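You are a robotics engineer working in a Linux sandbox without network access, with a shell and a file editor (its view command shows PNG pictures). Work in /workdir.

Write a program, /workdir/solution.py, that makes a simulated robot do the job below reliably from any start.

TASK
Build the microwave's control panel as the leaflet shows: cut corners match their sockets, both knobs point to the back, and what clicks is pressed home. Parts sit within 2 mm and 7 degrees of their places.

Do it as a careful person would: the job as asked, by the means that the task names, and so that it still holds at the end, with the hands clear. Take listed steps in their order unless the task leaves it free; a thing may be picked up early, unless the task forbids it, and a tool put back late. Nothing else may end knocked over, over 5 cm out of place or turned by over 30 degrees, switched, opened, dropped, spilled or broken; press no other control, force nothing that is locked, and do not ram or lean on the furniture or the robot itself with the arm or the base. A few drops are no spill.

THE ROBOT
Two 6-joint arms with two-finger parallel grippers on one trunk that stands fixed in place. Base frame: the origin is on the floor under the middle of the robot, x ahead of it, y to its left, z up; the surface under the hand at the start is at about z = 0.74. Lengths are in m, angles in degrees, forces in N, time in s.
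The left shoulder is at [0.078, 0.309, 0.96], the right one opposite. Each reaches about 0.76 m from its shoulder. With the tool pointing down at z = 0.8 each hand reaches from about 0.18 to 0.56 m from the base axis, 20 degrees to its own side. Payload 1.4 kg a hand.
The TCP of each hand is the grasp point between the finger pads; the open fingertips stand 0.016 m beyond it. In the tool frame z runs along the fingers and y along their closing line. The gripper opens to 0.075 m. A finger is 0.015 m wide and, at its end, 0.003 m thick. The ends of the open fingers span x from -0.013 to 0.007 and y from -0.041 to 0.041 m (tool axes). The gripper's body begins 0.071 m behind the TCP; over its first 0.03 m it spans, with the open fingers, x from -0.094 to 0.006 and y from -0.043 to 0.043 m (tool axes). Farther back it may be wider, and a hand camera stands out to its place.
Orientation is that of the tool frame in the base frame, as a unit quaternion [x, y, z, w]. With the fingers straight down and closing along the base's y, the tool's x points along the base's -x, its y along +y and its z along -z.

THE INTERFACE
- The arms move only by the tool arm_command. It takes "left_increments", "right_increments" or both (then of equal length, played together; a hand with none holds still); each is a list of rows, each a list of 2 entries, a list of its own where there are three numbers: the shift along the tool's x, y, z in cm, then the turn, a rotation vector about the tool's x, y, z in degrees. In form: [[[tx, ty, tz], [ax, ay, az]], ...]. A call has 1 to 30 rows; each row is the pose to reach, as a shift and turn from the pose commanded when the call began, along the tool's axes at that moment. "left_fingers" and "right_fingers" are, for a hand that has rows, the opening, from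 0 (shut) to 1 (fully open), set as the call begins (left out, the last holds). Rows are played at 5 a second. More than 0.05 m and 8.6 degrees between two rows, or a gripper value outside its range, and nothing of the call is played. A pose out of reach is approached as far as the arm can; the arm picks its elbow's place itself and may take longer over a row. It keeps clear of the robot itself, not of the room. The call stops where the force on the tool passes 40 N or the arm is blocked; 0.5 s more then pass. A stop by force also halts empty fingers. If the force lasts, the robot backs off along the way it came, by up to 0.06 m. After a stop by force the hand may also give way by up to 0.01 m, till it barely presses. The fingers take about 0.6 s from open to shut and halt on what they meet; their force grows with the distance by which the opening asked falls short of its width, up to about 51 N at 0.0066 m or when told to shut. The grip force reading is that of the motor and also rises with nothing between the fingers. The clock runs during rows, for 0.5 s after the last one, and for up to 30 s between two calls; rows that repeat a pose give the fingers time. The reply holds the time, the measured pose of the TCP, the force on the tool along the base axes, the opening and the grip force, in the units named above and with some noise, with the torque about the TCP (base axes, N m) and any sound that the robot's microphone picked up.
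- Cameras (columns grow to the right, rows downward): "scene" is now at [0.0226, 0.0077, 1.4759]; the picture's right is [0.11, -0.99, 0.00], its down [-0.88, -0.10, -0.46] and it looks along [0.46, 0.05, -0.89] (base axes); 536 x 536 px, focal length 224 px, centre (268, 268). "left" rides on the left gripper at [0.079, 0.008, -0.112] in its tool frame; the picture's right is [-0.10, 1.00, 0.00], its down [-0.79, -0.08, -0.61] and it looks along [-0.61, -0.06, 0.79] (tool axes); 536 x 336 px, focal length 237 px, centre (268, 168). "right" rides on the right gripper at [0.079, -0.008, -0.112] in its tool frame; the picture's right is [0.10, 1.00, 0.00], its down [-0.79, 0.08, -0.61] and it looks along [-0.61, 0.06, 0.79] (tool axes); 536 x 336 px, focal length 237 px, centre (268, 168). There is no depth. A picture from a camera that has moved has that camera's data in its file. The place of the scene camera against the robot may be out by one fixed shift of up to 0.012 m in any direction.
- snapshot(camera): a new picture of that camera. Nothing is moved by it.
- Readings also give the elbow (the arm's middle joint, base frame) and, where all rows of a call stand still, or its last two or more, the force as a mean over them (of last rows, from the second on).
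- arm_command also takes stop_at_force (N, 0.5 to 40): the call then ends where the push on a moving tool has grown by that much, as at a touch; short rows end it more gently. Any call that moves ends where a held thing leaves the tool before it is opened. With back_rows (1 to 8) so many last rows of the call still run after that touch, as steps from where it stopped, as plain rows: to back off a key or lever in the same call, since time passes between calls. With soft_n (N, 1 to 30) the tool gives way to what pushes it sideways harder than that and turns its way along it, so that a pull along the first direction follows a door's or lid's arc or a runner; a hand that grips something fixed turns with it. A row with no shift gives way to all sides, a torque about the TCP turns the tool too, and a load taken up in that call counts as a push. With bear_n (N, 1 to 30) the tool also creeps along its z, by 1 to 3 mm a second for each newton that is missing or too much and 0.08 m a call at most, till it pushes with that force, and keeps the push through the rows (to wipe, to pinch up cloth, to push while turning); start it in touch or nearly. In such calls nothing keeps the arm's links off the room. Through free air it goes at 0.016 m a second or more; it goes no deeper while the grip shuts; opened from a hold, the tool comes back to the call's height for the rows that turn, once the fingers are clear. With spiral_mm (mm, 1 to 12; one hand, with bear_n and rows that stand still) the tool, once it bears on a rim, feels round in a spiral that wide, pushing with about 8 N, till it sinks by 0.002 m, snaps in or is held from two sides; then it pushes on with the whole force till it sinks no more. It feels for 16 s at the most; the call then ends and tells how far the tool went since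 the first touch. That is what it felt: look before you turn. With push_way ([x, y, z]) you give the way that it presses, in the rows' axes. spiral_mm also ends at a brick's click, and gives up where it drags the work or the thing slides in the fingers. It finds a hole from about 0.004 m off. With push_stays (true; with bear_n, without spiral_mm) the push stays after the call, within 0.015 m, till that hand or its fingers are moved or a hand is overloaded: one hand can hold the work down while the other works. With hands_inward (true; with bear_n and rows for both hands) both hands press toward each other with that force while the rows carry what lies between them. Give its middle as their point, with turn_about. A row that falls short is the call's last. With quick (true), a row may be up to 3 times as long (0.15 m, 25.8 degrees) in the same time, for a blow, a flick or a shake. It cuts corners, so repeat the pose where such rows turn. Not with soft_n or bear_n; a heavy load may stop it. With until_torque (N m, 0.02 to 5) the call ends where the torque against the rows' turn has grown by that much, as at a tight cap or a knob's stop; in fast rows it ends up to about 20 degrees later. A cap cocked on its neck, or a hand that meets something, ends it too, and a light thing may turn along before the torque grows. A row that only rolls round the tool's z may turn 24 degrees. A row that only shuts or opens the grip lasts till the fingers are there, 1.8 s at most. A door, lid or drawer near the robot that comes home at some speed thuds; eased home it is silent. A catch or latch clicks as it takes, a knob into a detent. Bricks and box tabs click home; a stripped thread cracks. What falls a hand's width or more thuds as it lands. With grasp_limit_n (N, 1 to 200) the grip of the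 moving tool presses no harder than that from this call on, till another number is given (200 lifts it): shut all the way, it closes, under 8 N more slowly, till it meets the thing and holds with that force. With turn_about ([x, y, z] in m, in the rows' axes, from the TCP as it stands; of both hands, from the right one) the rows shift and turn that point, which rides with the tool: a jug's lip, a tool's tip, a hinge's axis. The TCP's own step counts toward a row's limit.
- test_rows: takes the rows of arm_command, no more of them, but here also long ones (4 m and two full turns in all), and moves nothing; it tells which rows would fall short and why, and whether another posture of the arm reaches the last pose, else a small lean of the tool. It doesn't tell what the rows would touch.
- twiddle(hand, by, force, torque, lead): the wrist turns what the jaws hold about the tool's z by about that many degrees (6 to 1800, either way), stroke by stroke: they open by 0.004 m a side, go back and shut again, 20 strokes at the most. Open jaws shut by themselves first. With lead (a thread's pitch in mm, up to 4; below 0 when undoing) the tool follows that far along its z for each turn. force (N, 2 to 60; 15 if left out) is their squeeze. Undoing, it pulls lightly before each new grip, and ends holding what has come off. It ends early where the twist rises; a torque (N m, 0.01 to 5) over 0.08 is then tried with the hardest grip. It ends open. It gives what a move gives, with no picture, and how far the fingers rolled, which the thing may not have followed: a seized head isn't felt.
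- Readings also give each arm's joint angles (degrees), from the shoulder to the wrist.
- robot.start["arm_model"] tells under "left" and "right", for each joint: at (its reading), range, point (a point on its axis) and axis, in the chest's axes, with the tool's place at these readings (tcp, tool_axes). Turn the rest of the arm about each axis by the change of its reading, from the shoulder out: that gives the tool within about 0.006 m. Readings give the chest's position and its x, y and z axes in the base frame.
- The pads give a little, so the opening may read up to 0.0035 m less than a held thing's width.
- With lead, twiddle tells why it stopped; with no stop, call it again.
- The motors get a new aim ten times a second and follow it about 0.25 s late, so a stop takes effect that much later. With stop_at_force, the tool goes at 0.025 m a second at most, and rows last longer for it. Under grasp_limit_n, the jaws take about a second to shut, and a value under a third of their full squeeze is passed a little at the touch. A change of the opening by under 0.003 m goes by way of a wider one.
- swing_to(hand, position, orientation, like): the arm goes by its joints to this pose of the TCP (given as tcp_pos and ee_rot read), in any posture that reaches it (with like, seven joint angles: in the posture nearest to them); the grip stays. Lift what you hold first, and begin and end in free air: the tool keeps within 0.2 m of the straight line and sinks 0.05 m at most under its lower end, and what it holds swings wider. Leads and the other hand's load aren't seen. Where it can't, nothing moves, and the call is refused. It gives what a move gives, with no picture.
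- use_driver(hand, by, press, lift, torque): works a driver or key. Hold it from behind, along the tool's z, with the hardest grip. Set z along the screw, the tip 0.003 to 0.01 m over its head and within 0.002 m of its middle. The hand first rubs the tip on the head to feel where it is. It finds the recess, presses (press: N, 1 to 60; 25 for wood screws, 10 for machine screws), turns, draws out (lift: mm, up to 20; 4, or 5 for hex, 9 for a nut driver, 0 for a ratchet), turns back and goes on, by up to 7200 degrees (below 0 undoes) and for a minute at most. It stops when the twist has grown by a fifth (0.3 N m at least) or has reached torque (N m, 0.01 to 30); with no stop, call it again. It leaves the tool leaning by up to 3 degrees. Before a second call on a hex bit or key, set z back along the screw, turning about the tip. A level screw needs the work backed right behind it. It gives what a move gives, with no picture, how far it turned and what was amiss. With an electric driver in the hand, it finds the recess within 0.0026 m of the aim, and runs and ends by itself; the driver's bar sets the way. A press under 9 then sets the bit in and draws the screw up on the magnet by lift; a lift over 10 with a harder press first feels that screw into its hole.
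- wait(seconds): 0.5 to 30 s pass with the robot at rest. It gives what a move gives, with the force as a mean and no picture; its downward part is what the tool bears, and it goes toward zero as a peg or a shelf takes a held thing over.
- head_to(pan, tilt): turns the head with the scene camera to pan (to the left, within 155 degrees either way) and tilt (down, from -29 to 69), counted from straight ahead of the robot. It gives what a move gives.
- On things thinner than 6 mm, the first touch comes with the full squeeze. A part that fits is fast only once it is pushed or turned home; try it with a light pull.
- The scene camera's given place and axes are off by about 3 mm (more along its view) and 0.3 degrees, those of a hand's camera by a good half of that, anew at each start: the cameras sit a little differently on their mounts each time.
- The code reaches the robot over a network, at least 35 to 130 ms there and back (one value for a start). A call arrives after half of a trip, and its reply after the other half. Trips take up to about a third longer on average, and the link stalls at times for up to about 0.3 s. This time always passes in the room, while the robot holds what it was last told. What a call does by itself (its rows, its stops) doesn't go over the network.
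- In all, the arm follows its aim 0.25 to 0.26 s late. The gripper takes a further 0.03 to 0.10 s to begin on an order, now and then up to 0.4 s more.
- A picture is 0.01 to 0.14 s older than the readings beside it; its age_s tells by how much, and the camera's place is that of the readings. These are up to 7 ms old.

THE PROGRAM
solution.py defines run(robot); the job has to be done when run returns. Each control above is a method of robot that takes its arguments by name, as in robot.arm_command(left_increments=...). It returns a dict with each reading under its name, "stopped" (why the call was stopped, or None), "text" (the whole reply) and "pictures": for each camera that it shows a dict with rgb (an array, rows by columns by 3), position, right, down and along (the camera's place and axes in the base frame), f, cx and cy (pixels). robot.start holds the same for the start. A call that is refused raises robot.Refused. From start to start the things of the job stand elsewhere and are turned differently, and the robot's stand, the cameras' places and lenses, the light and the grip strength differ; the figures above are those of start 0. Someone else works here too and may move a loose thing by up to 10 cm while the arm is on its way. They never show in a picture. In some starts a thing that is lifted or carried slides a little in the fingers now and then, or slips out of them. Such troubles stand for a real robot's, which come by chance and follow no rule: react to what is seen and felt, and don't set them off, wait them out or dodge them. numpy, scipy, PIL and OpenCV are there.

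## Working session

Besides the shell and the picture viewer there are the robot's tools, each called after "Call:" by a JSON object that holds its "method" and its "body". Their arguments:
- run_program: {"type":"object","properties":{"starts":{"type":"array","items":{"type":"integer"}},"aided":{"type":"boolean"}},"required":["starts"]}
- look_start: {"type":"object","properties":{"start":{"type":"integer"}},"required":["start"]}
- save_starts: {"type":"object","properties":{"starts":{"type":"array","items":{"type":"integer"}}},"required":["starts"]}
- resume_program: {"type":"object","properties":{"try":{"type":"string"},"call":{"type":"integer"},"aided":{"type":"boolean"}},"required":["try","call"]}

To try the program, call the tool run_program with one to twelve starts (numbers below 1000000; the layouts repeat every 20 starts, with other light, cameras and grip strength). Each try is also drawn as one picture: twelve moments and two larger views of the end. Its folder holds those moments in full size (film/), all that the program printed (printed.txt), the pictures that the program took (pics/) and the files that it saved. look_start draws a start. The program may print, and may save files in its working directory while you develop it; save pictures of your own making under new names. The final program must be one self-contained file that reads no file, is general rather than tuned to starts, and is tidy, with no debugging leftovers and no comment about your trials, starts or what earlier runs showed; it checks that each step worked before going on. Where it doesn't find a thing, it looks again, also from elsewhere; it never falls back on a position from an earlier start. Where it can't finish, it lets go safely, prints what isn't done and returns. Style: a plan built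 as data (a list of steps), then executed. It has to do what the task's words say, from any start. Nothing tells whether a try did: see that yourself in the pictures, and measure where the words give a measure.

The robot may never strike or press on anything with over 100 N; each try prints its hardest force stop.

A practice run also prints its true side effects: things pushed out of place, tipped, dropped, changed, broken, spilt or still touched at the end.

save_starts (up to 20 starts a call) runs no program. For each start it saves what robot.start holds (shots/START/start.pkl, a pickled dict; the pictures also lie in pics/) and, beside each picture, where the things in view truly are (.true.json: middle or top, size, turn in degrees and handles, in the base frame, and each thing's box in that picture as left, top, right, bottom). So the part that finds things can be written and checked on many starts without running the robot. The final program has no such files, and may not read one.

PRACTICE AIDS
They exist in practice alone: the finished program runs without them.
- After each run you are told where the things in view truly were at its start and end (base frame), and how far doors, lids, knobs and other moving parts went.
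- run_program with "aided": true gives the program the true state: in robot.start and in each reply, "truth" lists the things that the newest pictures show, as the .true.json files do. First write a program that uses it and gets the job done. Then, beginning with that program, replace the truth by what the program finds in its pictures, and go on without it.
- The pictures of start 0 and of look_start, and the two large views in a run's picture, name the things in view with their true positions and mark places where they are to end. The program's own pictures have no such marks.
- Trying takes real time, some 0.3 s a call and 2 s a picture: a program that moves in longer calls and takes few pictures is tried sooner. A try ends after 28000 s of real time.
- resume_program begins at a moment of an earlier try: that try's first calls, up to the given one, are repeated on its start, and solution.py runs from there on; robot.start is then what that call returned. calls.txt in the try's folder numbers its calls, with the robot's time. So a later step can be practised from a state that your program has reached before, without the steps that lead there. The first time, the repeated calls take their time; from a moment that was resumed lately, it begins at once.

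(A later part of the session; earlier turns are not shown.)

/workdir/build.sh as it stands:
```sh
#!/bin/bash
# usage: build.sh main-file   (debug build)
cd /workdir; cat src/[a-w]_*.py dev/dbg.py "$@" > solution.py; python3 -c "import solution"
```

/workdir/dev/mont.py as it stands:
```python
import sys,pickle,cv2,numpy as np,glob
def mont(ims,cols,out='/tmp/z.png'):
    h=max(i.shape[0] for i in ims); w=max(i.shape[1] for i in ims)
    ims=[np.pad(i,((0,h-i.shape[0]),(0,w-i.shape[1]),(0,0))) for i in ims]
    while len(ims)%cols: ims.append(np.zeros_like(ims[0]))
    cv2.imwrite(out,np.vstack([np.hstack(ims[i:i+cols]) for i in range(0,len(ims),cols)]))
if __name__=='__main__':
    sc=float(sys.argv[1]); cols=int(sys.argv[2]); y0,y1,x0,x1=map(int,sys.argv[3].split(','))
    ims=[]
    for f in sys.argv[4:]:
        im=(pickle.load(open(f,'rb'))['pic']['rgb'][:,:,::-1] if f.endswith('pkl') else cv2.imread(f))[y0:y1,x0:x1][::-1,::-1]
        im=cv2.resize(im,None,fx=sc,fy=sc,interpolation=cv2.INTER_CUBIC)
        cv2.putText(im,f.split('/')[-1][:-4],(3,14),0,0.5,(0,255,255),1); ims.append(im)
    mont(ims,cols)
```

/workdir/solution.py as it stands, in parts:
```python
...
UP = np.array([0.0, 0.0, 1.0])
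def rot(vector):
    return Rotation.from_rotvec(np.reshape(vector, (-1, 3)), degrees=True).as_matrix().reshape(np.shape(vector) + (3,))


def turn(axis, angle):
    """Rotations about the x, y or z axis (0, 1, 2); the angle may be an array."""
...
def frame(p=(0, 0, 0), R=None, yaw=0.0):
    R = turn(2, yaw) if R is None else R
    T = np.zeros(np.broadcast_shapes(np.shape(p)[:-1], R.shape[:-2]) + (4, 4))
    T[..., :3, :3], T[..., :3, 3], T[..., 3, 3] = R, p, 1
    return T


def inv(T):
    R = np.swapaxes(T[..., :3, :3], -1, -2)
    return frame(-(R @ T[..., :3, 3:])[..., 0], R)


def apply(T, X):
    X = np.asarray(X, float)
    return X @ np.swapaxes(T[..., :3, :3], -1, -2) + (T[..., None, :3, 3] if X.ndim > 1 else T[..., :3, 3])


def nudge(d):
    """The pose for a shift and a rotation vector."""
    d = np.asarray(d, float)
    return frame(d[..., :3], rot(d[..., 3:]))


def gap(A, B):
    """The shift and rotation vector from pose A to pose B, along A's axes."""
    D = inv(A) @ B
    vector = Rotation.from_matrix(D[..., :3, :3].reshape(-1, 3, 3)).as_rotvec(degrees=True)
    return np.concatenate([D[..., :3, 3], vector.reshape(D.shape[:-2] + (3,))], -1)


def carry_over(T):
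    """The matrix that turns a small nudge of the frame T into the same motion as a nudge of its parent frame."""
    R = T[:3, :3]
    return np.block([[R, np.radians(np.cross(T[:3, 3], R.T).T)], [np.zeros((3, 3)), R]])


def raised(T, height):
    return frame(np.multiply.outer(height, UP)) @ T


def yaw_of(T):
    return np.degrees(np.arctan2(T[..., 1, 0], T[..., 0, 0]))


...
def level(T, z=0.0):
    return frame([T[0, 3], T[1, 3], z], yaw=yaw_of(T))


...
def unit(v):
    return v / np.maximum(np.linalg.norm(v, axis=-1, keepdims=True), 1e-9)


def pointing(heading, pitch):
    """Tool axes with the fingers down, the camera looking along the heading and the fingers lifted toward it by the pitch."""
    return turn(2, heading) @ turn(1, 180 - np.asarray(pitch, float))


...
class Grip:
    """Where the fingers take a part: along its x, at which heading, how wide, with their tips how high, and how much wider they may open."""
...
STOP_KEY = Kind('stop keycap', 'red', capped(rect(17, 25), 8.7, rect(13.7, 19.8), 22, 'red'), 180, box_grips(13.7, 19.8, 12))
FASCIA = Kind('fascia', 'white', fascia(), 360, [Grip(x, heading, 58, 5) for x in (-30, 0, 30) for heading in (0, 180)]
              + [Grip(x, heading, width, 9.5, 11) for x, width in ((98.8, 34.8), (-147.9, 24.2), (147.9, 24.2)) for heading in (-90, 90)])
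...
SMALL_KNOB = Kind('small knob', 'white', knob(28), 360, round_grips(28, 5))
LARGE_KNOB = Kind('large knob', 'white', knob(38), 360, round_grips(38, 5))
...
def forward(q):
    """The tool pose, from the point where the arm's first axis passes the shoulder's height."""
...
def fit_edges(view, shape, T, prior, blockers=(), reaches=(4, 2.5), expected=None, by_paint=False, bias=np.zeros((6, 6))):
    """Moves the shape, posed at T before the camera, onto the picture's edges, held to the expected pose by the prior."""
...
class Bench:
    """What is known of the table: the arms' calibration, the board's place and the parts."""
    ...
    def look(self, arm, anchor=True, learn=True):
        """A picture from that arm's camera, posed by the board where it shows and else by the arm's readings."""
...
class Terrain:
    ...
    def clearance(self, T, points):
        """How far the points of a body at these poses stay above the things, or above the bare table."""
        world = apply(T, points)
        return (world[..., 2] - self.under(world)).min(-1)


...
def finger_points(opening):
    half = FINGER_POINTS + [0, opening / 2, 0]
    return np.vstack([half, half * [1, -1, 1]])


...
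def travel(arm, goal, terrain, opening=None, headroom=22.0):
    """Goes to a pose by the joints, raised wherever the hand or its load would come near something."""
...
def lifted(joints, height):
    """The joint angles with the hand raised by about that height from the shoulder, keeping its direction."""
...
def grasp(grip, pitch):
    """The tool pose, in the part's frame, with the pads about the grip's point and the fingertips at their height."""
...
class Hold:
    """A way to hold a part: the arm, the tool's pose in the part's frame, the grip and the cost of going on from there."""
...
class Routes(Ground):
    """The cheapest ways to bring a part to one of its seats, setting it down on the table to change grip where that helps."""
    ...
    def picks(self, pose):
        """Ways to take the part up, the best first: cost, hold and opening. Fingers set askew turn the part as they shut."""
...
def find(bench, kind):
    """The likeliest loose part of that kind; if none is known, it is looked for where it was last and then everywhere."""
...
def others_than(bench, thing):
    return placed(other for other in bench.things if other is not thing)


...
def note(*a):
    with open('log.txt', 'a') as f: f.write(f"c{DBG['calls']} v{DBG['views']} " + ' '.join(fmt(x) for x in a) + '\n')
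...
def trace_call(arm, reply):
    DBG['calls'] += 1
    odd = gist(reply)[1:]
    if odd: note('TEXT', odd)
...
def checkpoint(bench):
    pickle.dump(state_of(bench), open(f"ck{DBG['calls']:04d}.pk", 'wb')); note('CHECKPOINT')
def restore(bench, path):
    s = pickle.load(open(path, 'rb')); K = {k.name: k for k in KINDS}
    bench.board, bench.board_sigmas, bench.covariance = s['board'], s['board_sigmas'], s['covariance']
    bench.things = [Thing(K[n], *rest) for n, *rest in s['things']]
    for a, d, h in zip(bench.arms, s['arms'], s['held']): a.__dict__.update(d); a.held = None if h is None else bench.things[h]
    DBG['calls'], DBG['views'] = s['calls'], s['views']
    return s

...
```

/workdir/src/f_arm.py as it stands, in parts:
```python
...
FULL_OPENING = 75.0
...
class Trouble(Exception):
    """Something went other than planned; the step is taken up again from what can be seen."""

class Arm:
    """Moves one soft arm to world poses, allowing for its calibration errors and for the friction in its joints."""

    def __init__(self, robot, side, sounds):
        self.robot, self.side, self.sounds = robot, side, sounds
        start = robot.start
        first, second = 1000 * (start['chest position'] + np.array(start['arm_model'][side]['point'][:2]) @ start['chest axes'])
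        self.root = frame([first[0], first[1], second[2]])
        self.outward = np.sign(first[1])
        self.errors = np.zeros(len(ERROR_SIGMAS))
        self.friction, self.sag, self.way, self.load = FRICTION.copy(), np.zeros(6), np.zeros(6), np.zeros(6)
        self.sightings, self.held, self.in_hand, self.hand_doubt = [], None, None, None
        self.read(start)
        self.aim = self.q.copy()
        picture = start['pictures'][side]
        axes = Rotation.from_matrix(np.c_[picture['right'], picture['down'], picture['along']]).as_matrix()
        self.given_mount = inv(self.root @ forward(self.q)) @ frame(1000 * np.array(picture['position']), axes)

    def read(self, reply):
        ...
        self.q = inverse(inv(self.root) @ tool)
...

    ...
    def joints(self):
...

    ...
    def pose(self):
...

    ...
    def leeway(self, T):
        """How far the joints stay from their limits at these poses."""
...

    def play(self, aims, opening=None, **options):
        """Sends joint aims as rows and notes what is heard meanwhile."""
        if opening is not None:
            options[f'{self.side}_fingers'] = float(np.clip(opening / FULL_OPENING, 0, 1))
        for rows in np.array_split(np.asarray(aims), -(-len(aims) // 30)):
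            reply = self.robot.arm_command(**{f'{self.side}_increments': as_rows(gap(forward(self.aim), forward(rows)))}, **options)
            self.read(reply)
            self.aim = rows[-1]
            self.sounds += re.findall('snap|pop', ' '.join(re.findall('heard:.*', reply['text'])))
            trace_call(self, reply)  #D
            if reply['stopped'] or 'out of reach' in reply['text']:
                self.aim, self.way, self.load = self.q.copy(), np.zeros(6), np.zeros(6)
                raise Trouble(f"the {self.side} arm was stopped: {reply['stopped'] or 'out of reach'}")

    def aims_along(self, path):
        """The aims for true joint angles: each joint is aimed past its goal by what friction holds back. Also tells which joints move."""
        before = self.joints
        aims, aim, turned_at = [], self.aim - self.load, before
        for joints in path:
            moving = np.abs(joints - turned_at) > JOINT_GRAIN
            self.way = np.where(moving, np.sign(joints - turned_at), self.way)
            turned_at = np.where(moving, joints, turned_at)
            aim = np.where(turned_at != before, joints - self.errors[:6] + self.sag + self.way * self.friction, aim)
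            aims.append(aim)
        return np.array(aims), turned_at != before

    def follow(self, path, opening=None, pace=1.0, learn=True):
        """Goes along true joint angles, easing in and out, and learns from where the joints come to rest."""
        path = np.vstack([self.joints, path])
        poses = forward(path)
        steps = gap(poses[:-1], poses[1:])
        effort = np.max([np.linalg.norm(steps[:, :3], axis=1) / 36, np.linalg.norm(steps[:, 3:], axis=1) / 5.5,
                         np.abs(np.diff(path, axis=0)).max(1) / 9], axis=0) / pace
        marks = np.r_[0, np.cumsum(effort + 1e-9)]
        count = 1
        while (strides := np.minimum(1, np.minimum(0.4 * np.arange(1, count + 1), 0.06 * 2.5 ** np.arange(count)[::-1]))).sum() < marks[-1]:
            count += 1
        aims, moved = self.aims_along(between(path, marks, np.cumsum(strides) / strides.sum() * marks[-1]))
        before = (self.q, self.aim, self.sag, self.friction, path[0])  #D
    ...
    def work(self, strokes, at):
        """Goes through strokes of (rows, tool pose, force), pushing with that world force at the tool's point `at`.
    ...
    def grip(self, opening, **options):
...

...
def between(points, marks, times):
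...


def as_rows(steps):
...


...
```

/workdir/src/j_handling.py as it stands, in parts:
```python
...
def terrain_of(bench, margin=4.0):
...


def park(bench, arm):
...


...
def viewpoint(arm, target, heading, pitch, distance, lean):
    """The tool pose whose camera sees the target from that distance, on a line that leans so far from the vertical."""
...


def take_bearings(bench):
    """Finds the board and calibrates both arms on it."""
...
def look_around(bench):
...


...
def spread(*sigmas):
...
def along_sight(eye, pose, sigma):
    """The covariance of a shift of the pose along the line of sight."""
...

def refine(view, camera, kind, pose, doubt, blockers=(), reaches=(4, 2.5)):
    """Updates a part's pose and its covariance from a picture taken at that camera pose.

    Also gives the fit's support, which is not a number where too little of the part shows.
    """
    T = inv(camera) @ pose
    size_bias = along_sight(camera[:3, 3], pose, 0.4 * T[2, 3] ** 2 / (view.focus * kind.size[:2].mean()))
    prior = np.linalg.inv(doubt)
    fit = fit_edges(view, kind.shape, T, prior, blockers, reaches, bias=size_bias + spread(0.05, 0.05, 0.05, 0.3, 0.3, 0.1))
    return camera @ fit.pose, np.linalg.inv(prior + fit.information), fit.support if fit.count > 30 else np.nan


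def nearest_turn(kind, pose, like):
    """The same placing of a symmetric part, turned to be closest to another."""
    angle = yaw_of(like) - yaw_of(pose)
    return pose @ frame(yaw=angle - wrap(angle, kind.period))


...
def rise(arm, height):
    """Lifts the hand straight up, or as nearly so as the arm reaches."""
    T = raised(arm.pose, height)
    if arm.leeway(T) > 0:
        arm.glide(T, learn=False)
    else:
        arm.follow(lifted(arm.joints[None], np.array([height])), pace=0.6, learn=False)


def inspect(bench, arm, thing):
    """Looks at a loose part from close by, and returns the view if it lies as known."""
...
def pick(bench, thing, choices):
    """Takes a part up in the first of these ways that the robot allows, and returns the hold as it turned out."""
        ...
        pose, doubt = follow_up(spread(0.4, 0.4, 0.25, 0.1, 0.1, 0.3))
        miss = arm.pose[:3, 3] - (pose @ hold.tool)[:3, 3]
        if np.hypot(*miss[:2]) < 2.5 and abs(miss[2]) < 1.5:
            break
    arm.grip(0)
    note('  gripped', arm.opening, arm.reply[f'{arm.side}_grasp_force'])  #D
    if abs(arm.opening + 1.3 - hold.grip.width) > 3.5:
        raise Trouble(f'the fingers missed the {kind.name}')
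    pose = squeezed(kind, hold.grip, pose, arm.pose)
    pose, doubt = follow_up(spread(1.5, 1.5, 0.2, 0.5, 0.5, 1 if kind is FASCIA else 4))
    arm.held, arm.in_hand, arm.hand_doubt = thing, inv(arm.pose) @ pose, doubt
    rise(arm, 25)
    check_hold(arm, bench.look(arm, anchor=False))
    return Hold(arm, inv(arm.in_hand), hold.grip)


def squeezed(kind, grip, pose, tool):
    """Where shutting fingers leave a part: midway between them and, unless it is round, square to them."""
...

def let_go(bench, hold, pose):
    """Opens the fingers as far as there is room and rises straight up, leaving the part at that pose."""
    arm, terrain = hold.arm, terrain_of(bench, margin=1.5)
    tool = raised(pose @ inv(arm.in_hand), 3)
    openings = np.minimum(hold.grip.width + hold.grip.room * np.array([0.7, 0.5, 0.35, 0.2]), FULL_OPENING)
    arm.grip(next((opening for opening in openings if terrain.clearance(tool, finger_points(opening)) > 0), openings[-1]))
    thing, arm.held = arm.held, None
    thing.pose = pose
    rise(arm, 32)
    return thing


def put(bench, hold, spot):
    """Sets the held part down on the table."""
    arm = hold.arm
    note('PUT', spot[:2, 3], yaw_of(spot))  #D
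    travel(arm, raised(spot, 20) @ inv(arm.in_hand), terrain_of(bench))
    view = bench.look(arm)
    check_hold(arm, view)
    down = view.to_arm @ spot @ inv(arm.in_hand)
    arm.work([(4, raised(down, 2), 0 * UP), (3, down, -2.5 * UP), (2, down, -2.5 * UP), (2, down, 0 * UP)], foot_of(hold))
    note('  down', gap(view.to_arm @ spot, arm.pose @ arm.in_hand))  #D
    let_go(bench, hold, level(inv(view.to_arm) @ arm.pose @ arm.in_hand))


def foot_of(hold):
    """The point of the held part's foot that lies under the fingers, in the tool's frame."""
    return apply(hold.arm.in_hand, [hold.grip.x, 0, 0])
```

```bash
cd /workdir && cp -r src src_024 && python3 - <<'E'
import re
def sub(path, old, new, count=1):
    s=open(path).read()
    assert old in s, (path, old[:60])
    open(path,'w').write(s.replace(old,new,count))
f='src/f_arm.py'
sub(f,'''class Arm:
''','''class Stopped(Trouble):
    """The robot ended a move by itself."""


class Arm:
''')
sub(f,"        self.aim = self.q.copy()\n        picture","        self.aim, self.adrift = self.q.copy(), False\n        picture")
s=open(f).read()
a=s.index("    def play("); b=s.index("    def aims_along(")
s=s[:a]+'''    def play(self, aims, opening=None, **options):
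        """Sends joint aims as rows, with more between those that lie far apart, and notes what is heard meanwhile."""
        if opening is not None:
            options[f'{self.side}_fingers'] = float(np.clip(opening / FULL_OPENING, 0, 1))
        aims = np.vstack([self.aim, aims])
        steps = gap(forward(aims[:-1]), forward(aims[1:]))
        counts = np.maximum(np.linalg.norm(steps[:, :3], axis=1) // 44, np.linalg.norm(steps[:, 3:], axis=1) // 7.5) + 1
        aims = between(aims, np.r_[0, np.cumsum(counts)], np.arange(1, counts.sum() + 1))
        for rows in np.array_split(aims, -(-len(aims) // 30)):
            reply = self.robot.arm_command(**{f'{self.side}_increments': as_rows(gap(forward(self.aim), forward(rows)))}, **options)
            self.read(reply)
            self.aim = rows[-1]
            self.sounds += re.findall('snap|pop', ' '.join(re.findall('heard:.*', reply['text'])))
            trace_call(self, reply)  #D
            self.adrift |= bool(reply['stopped']) or 'out of reach' in reply['text']
            if reply['stopped']:
                self.aim, self.way, self.load = self.q.copy(), np.zeros(6), np.zeros(6)
                raise Stopped(f"the {self.side} arm was stopped: {reply['stopped']}")
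            if any(float(length) > 0.0025 for length in re.findall(r'short by ([\\d.]+) m', reply['text'])):
                raise Trouble(f'the {self.side} arm fell short')

    def realign(self):
        """Makes sure, in free air, that the robot's commanded pose is the aim on record."""
        if self.adrift:
            self.aim, self.way, self.load = self.q.copy(), np.zeros(6), np.zeros(6)
            T = self.root @ forward(self.aim)
            self.read(self.robot.swing_to(hand=self.side, position=(T[:3, 3] / 1000).tolist(), like=list(self.reply[f'{self.side}_joint angles']),
                                          orientation=Rotation.from_matrix(T[:3, :3]).as_quat().tolist()))
            trace_call(self, self.reply)  #D
            note('NOTE realigned', self.aim - self.q)  #D
            self.adrift = False

    def relax(self):
        """Takes all push off the hand where it stands."""
        aim, self.way, self.load = self.q + self.sag, np.zeros(6), np.zeros(6)
        self.play(np.linspace(self.aim, aim, 4)[1:])

'''+s[b:]
open(f,'w').write(s)

f='src/j_handling.py'
s=open(f).read()
a=s.index("def refine("); b=s.index("def nearest_turn(")
s=s[:a]+'''def refine(view, camera, kind, pose, doubt, blockers=(), blur=0.6):
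    """Updates a part's pose and its covariance from a picture taken at that camera pose; its size there may be off by blur pixels.

    Also gives the fit's support, which is not a number where too little of the part shows.
    """
    T = inv(camera) @ pose
    size_bias = along_sight(camera[:3, 3], pose, blur * T[2, 3] ** 2 / (view.focus * kind.size[:2].mean()))
    prior = np.linalg.inv(doubt)
    fit = fit_edges(view, kind.shape, T, prior, blockers, bias=size_bias + spread(0.05, 0.05, 0.05, 0.5, 0.5, 0.1))
    return camera @ fit.pose, np.linalg.inv(prior + fit.information), fit.support if fit.count > 30 else np.nan


'''+s[b:]
s=s.replace('''        arm.follow(lifted(arm.joints[None], np.array([height])), pace=0.6, learn=False)
''','''        arm.follow(lifted(arm.joints[None], np.array([height])), pace=0.6, learn=False)
    if height > 20:
        arm.realign()
''')
a=s.index("    pose = squeezed("); b=s.index("def let_go(")
s=s[:a]+'''    arm.held, arm.in_hand = thing, pinched(kind, hold.grip, inv(arm.pose) @ pose)
    arm.hand_doubt = in_pads(arm, np.eye(4), 0.8, 0.3, 0.8, 0.4, 1.0, 0.4) + doubt * np.outer(*2 * [[1, 1, 1, 0, 0, 0]])
    arm.hand_doubt[5, 5] += 25 * kind.round
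    arm.hand_doubt[2, 2] -= 0.55
    arm.support = 0.0
    check_hold(arm, bench.look(arm, anchor=False), 0.6)
    rise(arm, 25)
    check_hold(arm, bench.look(arm, anchor=False), 0.6)
    return Hold(arm, inv(arm.in_hand), hold.grip)


def pinched(kind, grip, in_hand):
    """Where shutting fingers leave a part: midway between the pads, with the sides that they meet flat against them."""
    centre = frame([grip.x, 0, grip.tip + 3])
    T = in_hand @ centre
    across = T[1, :3] * [1, 1, 0]
    across = T[:3, :3] @ unit(across if kind.round else np.round(across))
    axis = np.cross(across, [0, 1, 0])
    return frame(T[:3, 3] * [1, 0, 1], rot(unit(axis) * np.degrees(np.arcsin(np.linalg.norm(axis)))) @ T[:3, :3]) @ inv(centre)


def in_pads(arm, axes, *sigmas):
    """The covariance of the held part's pose for these spreads of a shift and turn between the pads, along axes of the tool."""
    across = carry_over(inv(arm.in_hand) @ frame([0, 0, 11]) @ axes)
    return across @ spread(*sigmas) @ across.T


def check_hold(arm, view, blur=2.5):
    """Measures anew how the part sits in the hand; it may have slid down, or turned about the line between the pads."""
    kind = arm.held.kind
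    if arm.opening < 3:
        raise Trouble(f'the {kind.name} slipped out')
    plumb = frame(R=turn(1, np.degrees(np.arctan2(-arm.pose[2, 0], -arm.pose[2, 2]))))
    doubt = arm.hand_doubt + in_pads(arm, plumb, 0.12, 0.08, 0.5, 0.05, 0.6, 0.05) + spread(0, 0, 0, 0, 0, kind.round)
    best = refine(view, arm.mount, kind, arm.in_hand, doubt, blur=blur)
    if best[2] < 0.85 * arm.support:
        doubt = doubt + in_pads(arm, plumb, 0.7, 0.1, 2, 0.1, 3, 0.1)
        pads = frame([0, 0, 11]) @ plumb
        others = [refine(view, arm.mount, kind, pads @ nudge([0, 0, drop, 0, swing, 0]) @ inv(pads) @ arm.in_hand, doubt, blur=0.6)
                  for drop in (0, 3, -3, 6, 10) for swing in (0, -7, 7, -15, 15)]
        best = max([best, *others], key=lambda found: np.nan_to_num(found[2]) + 0.1 * (found is best))
    note('  in hand', gap(arm.in_hand, best[0]), best[2], 'opening', arm.opening)  #D
    if np.abs(gap(arm.in_hand, best[0]) / [1, 1, 1, 3, 3, 3]).max() > 1.2: note('NOTE slid', np.round(gap(arm.in_hand, best[0])), best[2])  #D
    if best[2] < 0.45:
        raise Trouble(f'the {kind.name} has shifted in the fingers')
    arm.in_hand, arm.hand_doubt = best[:2]
    arm.support = best[2] if best[2] > arm.support else 0.7 * arm.support + 0.3 * np.nan_to_num(best[2], nan=arm.support)


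'''+s[b:]
a=s.index("def let_go("); b=s.index("def foot_of(")
s=s[:a]+'''def let_go(bench, hold, pose):
    """Opens the fingers as far as there is room and rises straight up, leaving the part at that pose."""
    arm, terrain = hold.arm, terrain_of(bench, margin=1.5)
    tool = raised(pose @ inv(arm.in_hand), 3)
    openings = np.minimum(hold.grip.width + hold.grip.room * np.array([0.7, 0.5, 0.35, 0.2]), FULL_OPENING)
    arm.relax()
    arm.held.pose, arm.held = pose, None
    arm.grip(next((opening for opening in openings if terrain.clearance(tool, finger_points(opening)) > 0), openings[-1]))
    rise(arm, 32)


def put(bench, hold, spot):
    """Sets the held part down on the table."""
    arm = hold.arm
    note('PUT', spot[:2, 3], yaw_of(spot))  #D
    travel(arm, raised(spot, 20) @ inv(arm.in_hand), terrain_of(bench))
    view = bench.look(arm)
    check_hold(arm, view)
    down = view.to_arm @ spot @ inv(arm.in_hand)
    arm.work([(3, raised(down, 4), 0 * UP), (3, raised(down, -2), 0 * UP), (3, raised(down, -2), -2 * UP)], foot_of(hold))
    note('  down', gap(view.to_arm @ spot, arm.pose @ arm.in_hand))  #D
    let_go(bench, hold, level(inv(view.to_arm) @ arm.pose @ arm.in_hand))


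'''+s[b:]
open(f,'w').write(s)
sub('src/f_arm.py',"self.sightings, self.held, self.in_hand, self.hand_doubt = [], None, None, None","self.sightings, self.held, self.in_hand, self.hand_doubt, self.support = [], None, None, None, 0.0")
E
cat > dev/x_under.py <<'E'
def run(robot):
    bench = Bench(robot)
    try:
        take_bearings(bench)
        look_around(bench)
        checkpoint(bench)
        for kind in (SMALL_KNOB, FASCIA, STOP_KEY, LARGE_KNOB):
            thing = find(bench, kind)
            routes = Routes(bench, kind, others_than(bench, thing), frame()[None] + 0)
            for h in routes.holds: h.onward = 0.0 if kind is not FASCIA or abs(h.grip.x) < 1 else np.inf
            routes.spots = 1
            hold = pick(bench, thing, routes.picks(thing.pose)); arm = hold.arm
            other = [a for a in bench.arms if a is not arm][0]
            start = thing.pose.copy()
            s = arm.outward
            T = frame([430, s * 90, 260], pointing(-s * 60, 100))
            travel(arm, T, terrain_of(bench), headroom=60)
            P = arm.pose @ arm.in_hand
            pts = [[0, 0, 3]] if kind is not FASCIA else [[-140, 0, 3], [0, 0, 3], [140, 0, 3]]
            for pt in pts:
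                target = apply(P, pt); n = 0
                for d, heading, pitch in [(d, h, p) for d in (165, 190) for h in (80, 55, 100, 30) for p in (115, 130, 100)]:
                    V = viewpoint(other, target, s * heading, pitch, d, pitch - 30)
                    if other.leeway(V) > 3 and V[2, 3] > 130 and np.abs(apply(inv(P), V[:3, 3])[2]) > 35 and n < 2:
                        try: travel(other, V, terrain_of(bench), FULL_OPENING, headroom=60)
                        except Trouble as t: note('TROUBLE', t); continue
                        bench.look(other, anchor=False); n += 1; note('UNDER', kind.name, pt, heading, pitch)
            park(bench, other)
            put(bench, hold, start)
    except Exception as e:
        import traceback
        note('CRASH', traceback.format_exc())
        print('CRASH', repr(e)[:100])
E
./build.sh dev/x_under.py && python3 - <<'E'
import sys
sys.path[:0]=['/workdir']
from solution import *
import pickle
b=object.__new__(Bench); b.arms=[object.__new__(Arm) for _ in range(2)]; restore(b,'/workdir/runs/024_start1/ck0103.pk')
for arm,other in (b.arms,b.arms[::-1]):
    s=arm.outward
    T = frame([430, s * 90, 260], pointing(-s * 60, 100)); print(arm.leeway(T))
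    P=T@inv(grasp(Grip(0,0,28,5),16))
    for d,h,p in [(d, h, p) for d in (165,) for h in (80, 55, 100, 30) for p in (115, 130, 100)]:
        V=viewpoint(other,P[:3,3],s*h,p,d,p-30); print(h,p,round(other.leeway(V)),V[:3,3].round(),apply(inv(P),V[:3,3]).round(), apply(inv(P),(V@other.mount)[:3,3]).round())
    break
E
```

```text
-1.8553627450224752
80 115 -13 [418. -20. 398.] [142. -65. -53.] [  27. -106. -124.]
80 130 -49 [413. -51. 369.] [116. -86. -80.] [ -15. -104. -127.]
80 100 30 [425.  18. 417.] [158. -41. -21.] [  69. -100. -112.]
55 115 7 [382.  -2. 398.] [138. -87. -19.] [  22. -149.  -68.]
55 130 -36 [364. -28. 369.] [ 111. -116.  -35.] [ -21. -147.  -71.]
55 100 44 [404.  30. 417.] [156. -53.  -1.] [  63. -141.  -59.]
100 115 -38 [451. -22. 398.] [144. -38. -71.] [  30.  -56. -152.]
100 130 -56 [456. -53. 369.] [ 118.  -49. -103.] [ -13.  -56. -155.]
100 100 5 [444.  16. 417.] [159. -25. -33.] [  71.  -53. -139.]
30 115 5 [357.  30. 398.] [134. -93.  21.] [  14. -164.    2.]
30 130 -37 [329.  14. 369.] [ 106. -125.   18.] [ -28. -162.   -3.]
30 100 44 [390.  49. 417.] [154. -55.  23.] [  56. -155.    6.]
```

```bash
cd /workdir && sed -i 's/pointing(-s \* 60, 100)/pointing(-s * 55, 95)/; s/\[2\]) > 35/[2]) > 18/; s/for p in (115, 130, 100)\]/for p in (115, 107, 100)]/; s/for d in (165, 190) for h in (80, 55, 100, 30)/for d in (175, 200) for h in (90, 80, 55, 100)/' dev/x_under.py && ./build.sh dev/x_under.py
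```

```text
(no output)
```

Call:
{"method": "run_program", "body": {"starts": [1], "aided": true}}

```text
start 1: the program ran to its end; ended at 358 s after 246 calls; force stops 0; side effects: none; picture: runs/025_start1/film.png
truly, at the start (base frame, m): power selector middle [0.739, 0.31, 0.758], turned -87.0 degrees; clockwork timer middle [0.361, 0.357, 0.758], turned -127.0 degrees; stop keycap middle [0.637, -0.177, 0.751], turned 109.0 degrees; start keycap middle [0.636, -0.116, 0.751], turned 101.0 degrees; door plunger middle [0.468, -0.323, 0.756], turned -58.0 degrees; display module middle [0.609, 0.07, 0.749], turned 29.0 degrees; relay middle [0.634, 0.254, 0.748], turned -80.0 degrees; buzzer middle [0.476, 0.297, 0.747], turned -93.0 degrees; line fuse middle [0.437, 0.363, 0.755], turned -99.0 degrees; microswitch middle [0.434, 0.234, 0.748], turned 2.0 degrees; microswitch middle [0.324, -0.117, 0.748], turned 61.0 degrees; fascia middle [0.303, 0.139, 0.748], turned -96.0 degrees; display bezel middle [0.371, -0.334, 0.746], turned -47.0 degrees; small knob middle [0.419, -0.084, 0.749], turned 23.0 degrees; large knob middle [0.548, -0.3, 0.749], turned 56.0 degrees; grooved block middle [0.437, 0.363, 0.747], turned -99.0 degrees
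truly, at the end (base frame, m): power selector middle [0.739, 0.31, 0.758], turned -87.0 degrees; clockwork timer middle [0.361, 0.357, 0.758], turned -127.0 degrees; stop keycap middle [0.639, -0.177, 0.751], turned 110.0 degrees; start keycap middle [0.636, -0.116, 0.751], turned 101.0 degrees; door plunger middle [0.468, -0.323, 0.756], turned -58.0 degrees; display module middle [0.609, 0.07, 0.749], turned 29.0 degrees; relay middle [0.634, 0.254, 0.748], turned -80.0 degrees; microswitch middle [0.434, 0.234, 0.748], turned 2.0 degrees; microswitch middle [0.324, -0.117, 0.748], turned 61.0 degrees; fascia middle [0.303, 0.139, 0.748], turned -96.0 degrees; display bezel middle [0.371, -0.334, 0.746], turned -47.0 degrees; small knob middle [0.418, -0.082, 0.749], turned 22.0 degrees; large knob middle [0.55, -0.3, 0.749], turned 55.0 degrees; grooved block middle [0.437, 0.363, 0.747], turned -99.0 degrees; leaflet middle [0.811, -0.043, 0.873], turned -90.0 degrees
```

```bash
cd /workdir && grep "UNDER\|TROUBLE\|slid\|down" runs/025_start1/log.txt | cut -c1-100; V=$(grep UNDER runs/025_start1/log.txt | awk '{print substr($2,2)"r"}' | tr '\n' ' '); python3 dev/show.py 025_start1 1.6 60,276,118,418 $V
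```

```text
c126 v36 UNDER small knob [0 0 3] 80 107
c129 v37 UNDER small knob [0 0 3] 55 100
c135 v38   down [-1.81 2.44 -1.99 0.47 0.30 0.04]
c160 v44 UNDER fascia [-140 0 3] 90 107
c163 v45 UNDER fascia [-140 0 3] 80 115
c166 v46 UNDER fascia [0 0 3] 80 107
c169 v47 UNDER fascia [0 0 3] 55 100
c172 v48 UNDER fascia [140 0 3] 55 100
c175 v49 UNDER fascia [140 0 3] 80 100
c181 v50   down [0.18 0.30 -0.44 0.13 0.01 -0.08]
c204 v56 UNDER stop keycap [0 0 3] 90 100
c207 v57 UNDER stop keycap [0 0 3] 80 100
c213 v58   down [-0.92 -1.75 -2.07 -0.41 0.18 -0.08]
c234 v64 UNDER large knob [0 0 3] 80 107
c237 v65 UNDER large knob [0 0 3] 55 100
c243 v66   down [0.97 -1.73 -1.45 -0.44 -0.26 0.07]
```

View /tmp/z.png

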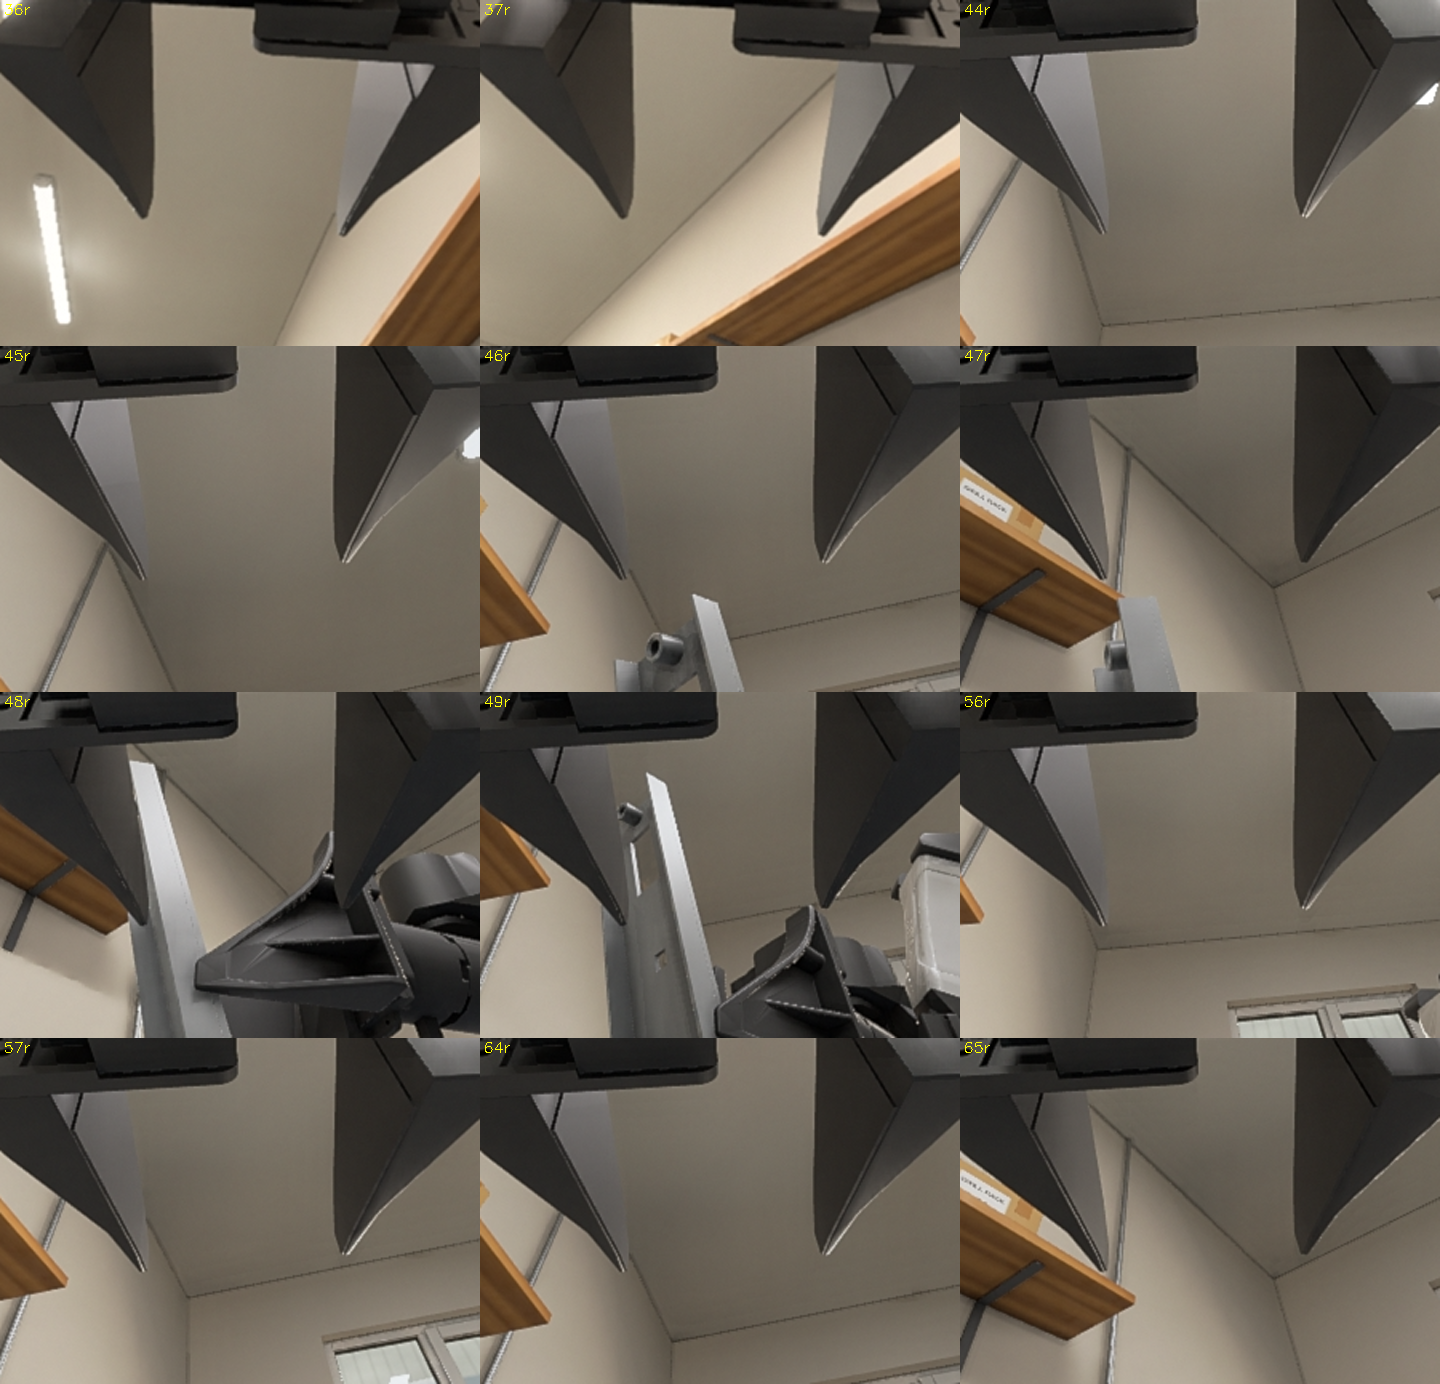

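```bash
cd /workdir && python3 dev/show.py 025_start1 4 0,100,225,355 36r 37r 46r 47r 56r 57r 64r 65r
```

```text
(no output)
```

View /tmp/z.png

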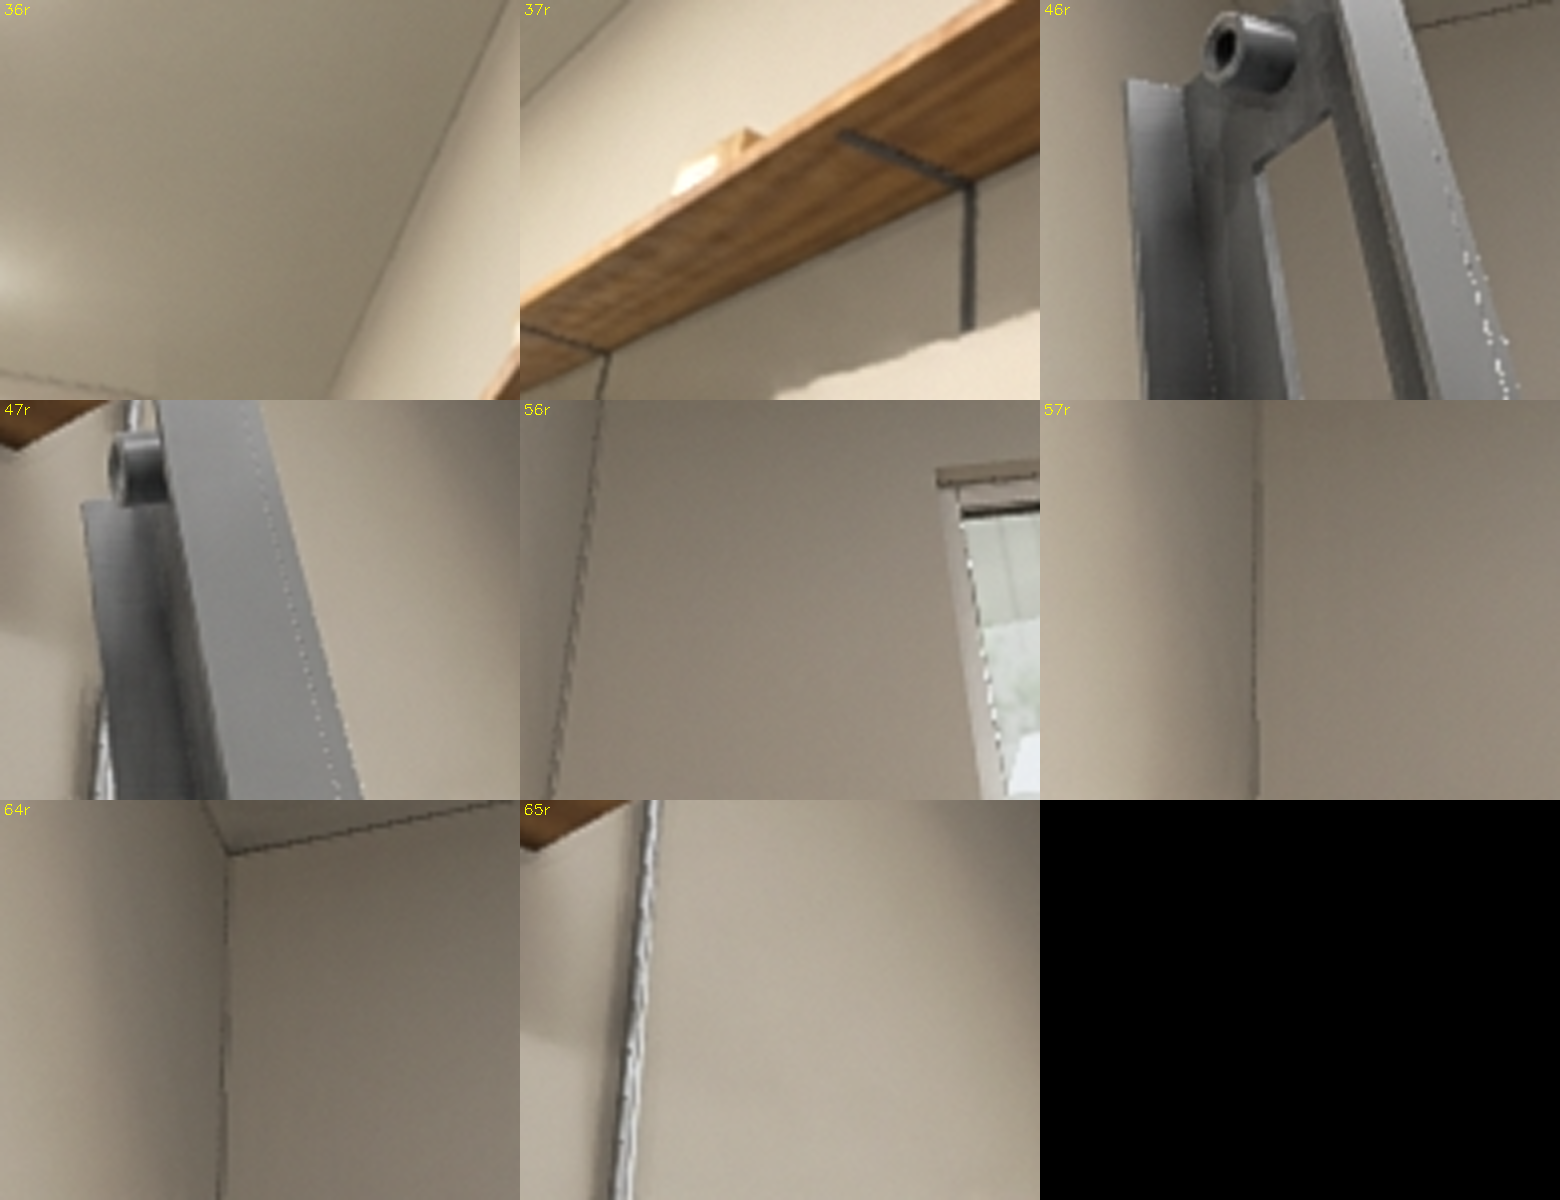

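```bash
cd /workdir && sed -i 's/for p in (115, 107, 100)\]/for p in (70, 55, 85)]/; s/d, pitch - 30)/d, pitch + 15)/; s/for d in (175, 200) for h in (90, 80, 55, 100)/for d in (178, 200) for h in (100, 85, 70, 55)/; s/(SMALL_KNOB, FASCIA, STOP_KEY, LARGE_KNOB)/(SMALL_KNOB, STOP_KEY, LARGE_KNOB, BEZEL)/; s/pointing(-s \* 55, 95)/pointing(-s * 65, 92)/' dev/x_under.py && ./build.sh dev/x_under.py
```

```text
(no output)
```

Call:
{"method": "run_program", "body": {"starts": [1]}}

```text
start 1: the program ran to its end; ended at 352 s after 237 calls; force stops 0; side effects: none; picture: runs/026_start1/film.png
truly, at the start (base frame, m): power selector middle [0.739, 0.31, 0.758], turned -87.0 degrees; clockwork timer middle [0.361, 0.357, 0.758], turned -127.0 degrees; stop keycap middle [0.637, -0.177, 0.751], turned 109.0 degrees; start keycap middle [0.636, -0.116, 0.751], turned 101.0 degrees; door plunger middle [0.468, -0.323, 0.756], turned -58.0 degrees; display module middle [0.609, 0.07, 0.749], turned 29.0 degrees; relay middle [0.634, 0.254, 0.748], turned -80.0 degrees; buzzer middle [0.476, 0.297, 0.747], turned -93.0 degrees; line fuse middle [0.437, 0.363, 0.755], turned -99.0 degrees; microswitch middle [0.434, 0.234, 0.748], turned 2.0 degrees; microswitch middle [0.324, -0.117, 0.748], turned 61.0 degrees; fascia middle [0.303, 0.139, 0.748], turned -96.0 degrees; display bezel middle [0.371, -0.334, 0.746], turned -47.0 degrees; small knob middle [0.419, -0.084, 0.749], turned 23.0 degrees; large knob middle [0.548, -0.3, 0.749], turned 56.0 degrees; grooved block middle [0.437, 0.363, 0.747], turned -99.0 degrees
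truly, at the end (base frame, m): power selector middle [0.739, 0.31, 0.758], turned -87.0 degrees; clockwork timer middle [0.361, 0.357, 0.758], turned -127.0 degrees; stop keycap middle [0.637, -0.177, 0.751], turned 110.0 degrees; start keycap middle [0.636, -0.116, 0.751], turned 101.0 degrees; door plunger middle [0.468, -0.323, 0.756], turned -58.0 degrees; display module middle [0.609, 0.07, 0.749], turned 29.0 degrees; relay middle [0.634, 0.254, 0.748], turned -80.0 degrees; buzzer middle [0.476, 0.297, 0.747], turned -93.0 degrees; line fuse middle [0.437, 0.363, 0.755], turned -99.0 degrees; microswitch middle [0.434, 0.234, 0.748], turned 2.0 degrees; microswitch middle [0.324, -0.117, 0.748], turned 61.0 degrees; fascia middle [0.303, 0.139, 0.748], turned -96.0 degrees; display bezel middle [0.371, -0.336, 0.746], turned -48.0 degrees; small knob middle [0.419, -0.085, 0.749], turned 25.0 degrees; large knob middle [0.549, -0.301, 0.749], turned 55.0 degrees; grooved block middle [0.437, 0.363, 0.747], turned -99.0 degrees
```

```bash
cd /workdir && grep "UNDER\|TROUBLE\|slid" runs/026_start1/log.txt | cut -c1-100; V=$(grep UNDER runs/026_start1/log.txt | awk '{print substr($2,2)"r"}' | tr '\n' ' '); python3 dev/show.py 026_start1 4 35,125,220,316 $V
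```

```text
c125 v36 UNDER small knob [0 0 3] 100 70
c128 v37 UNDER small knob [0 0 3] 100 85
c160 v44 UNDER stop keycap [0 0 3] 100 85
c163 v45 UNDER stop keycap [0 0 3] 70 55
c193 v52 UNDER large knob [0 0 3] 100 70
c196 v53 UNDER large knob [0 0 3] 100 85
c224 v60 UNDER bezel [0 0 3] 100 70
c227 v61 UNDER bezel [0 0 3] 100 85
```

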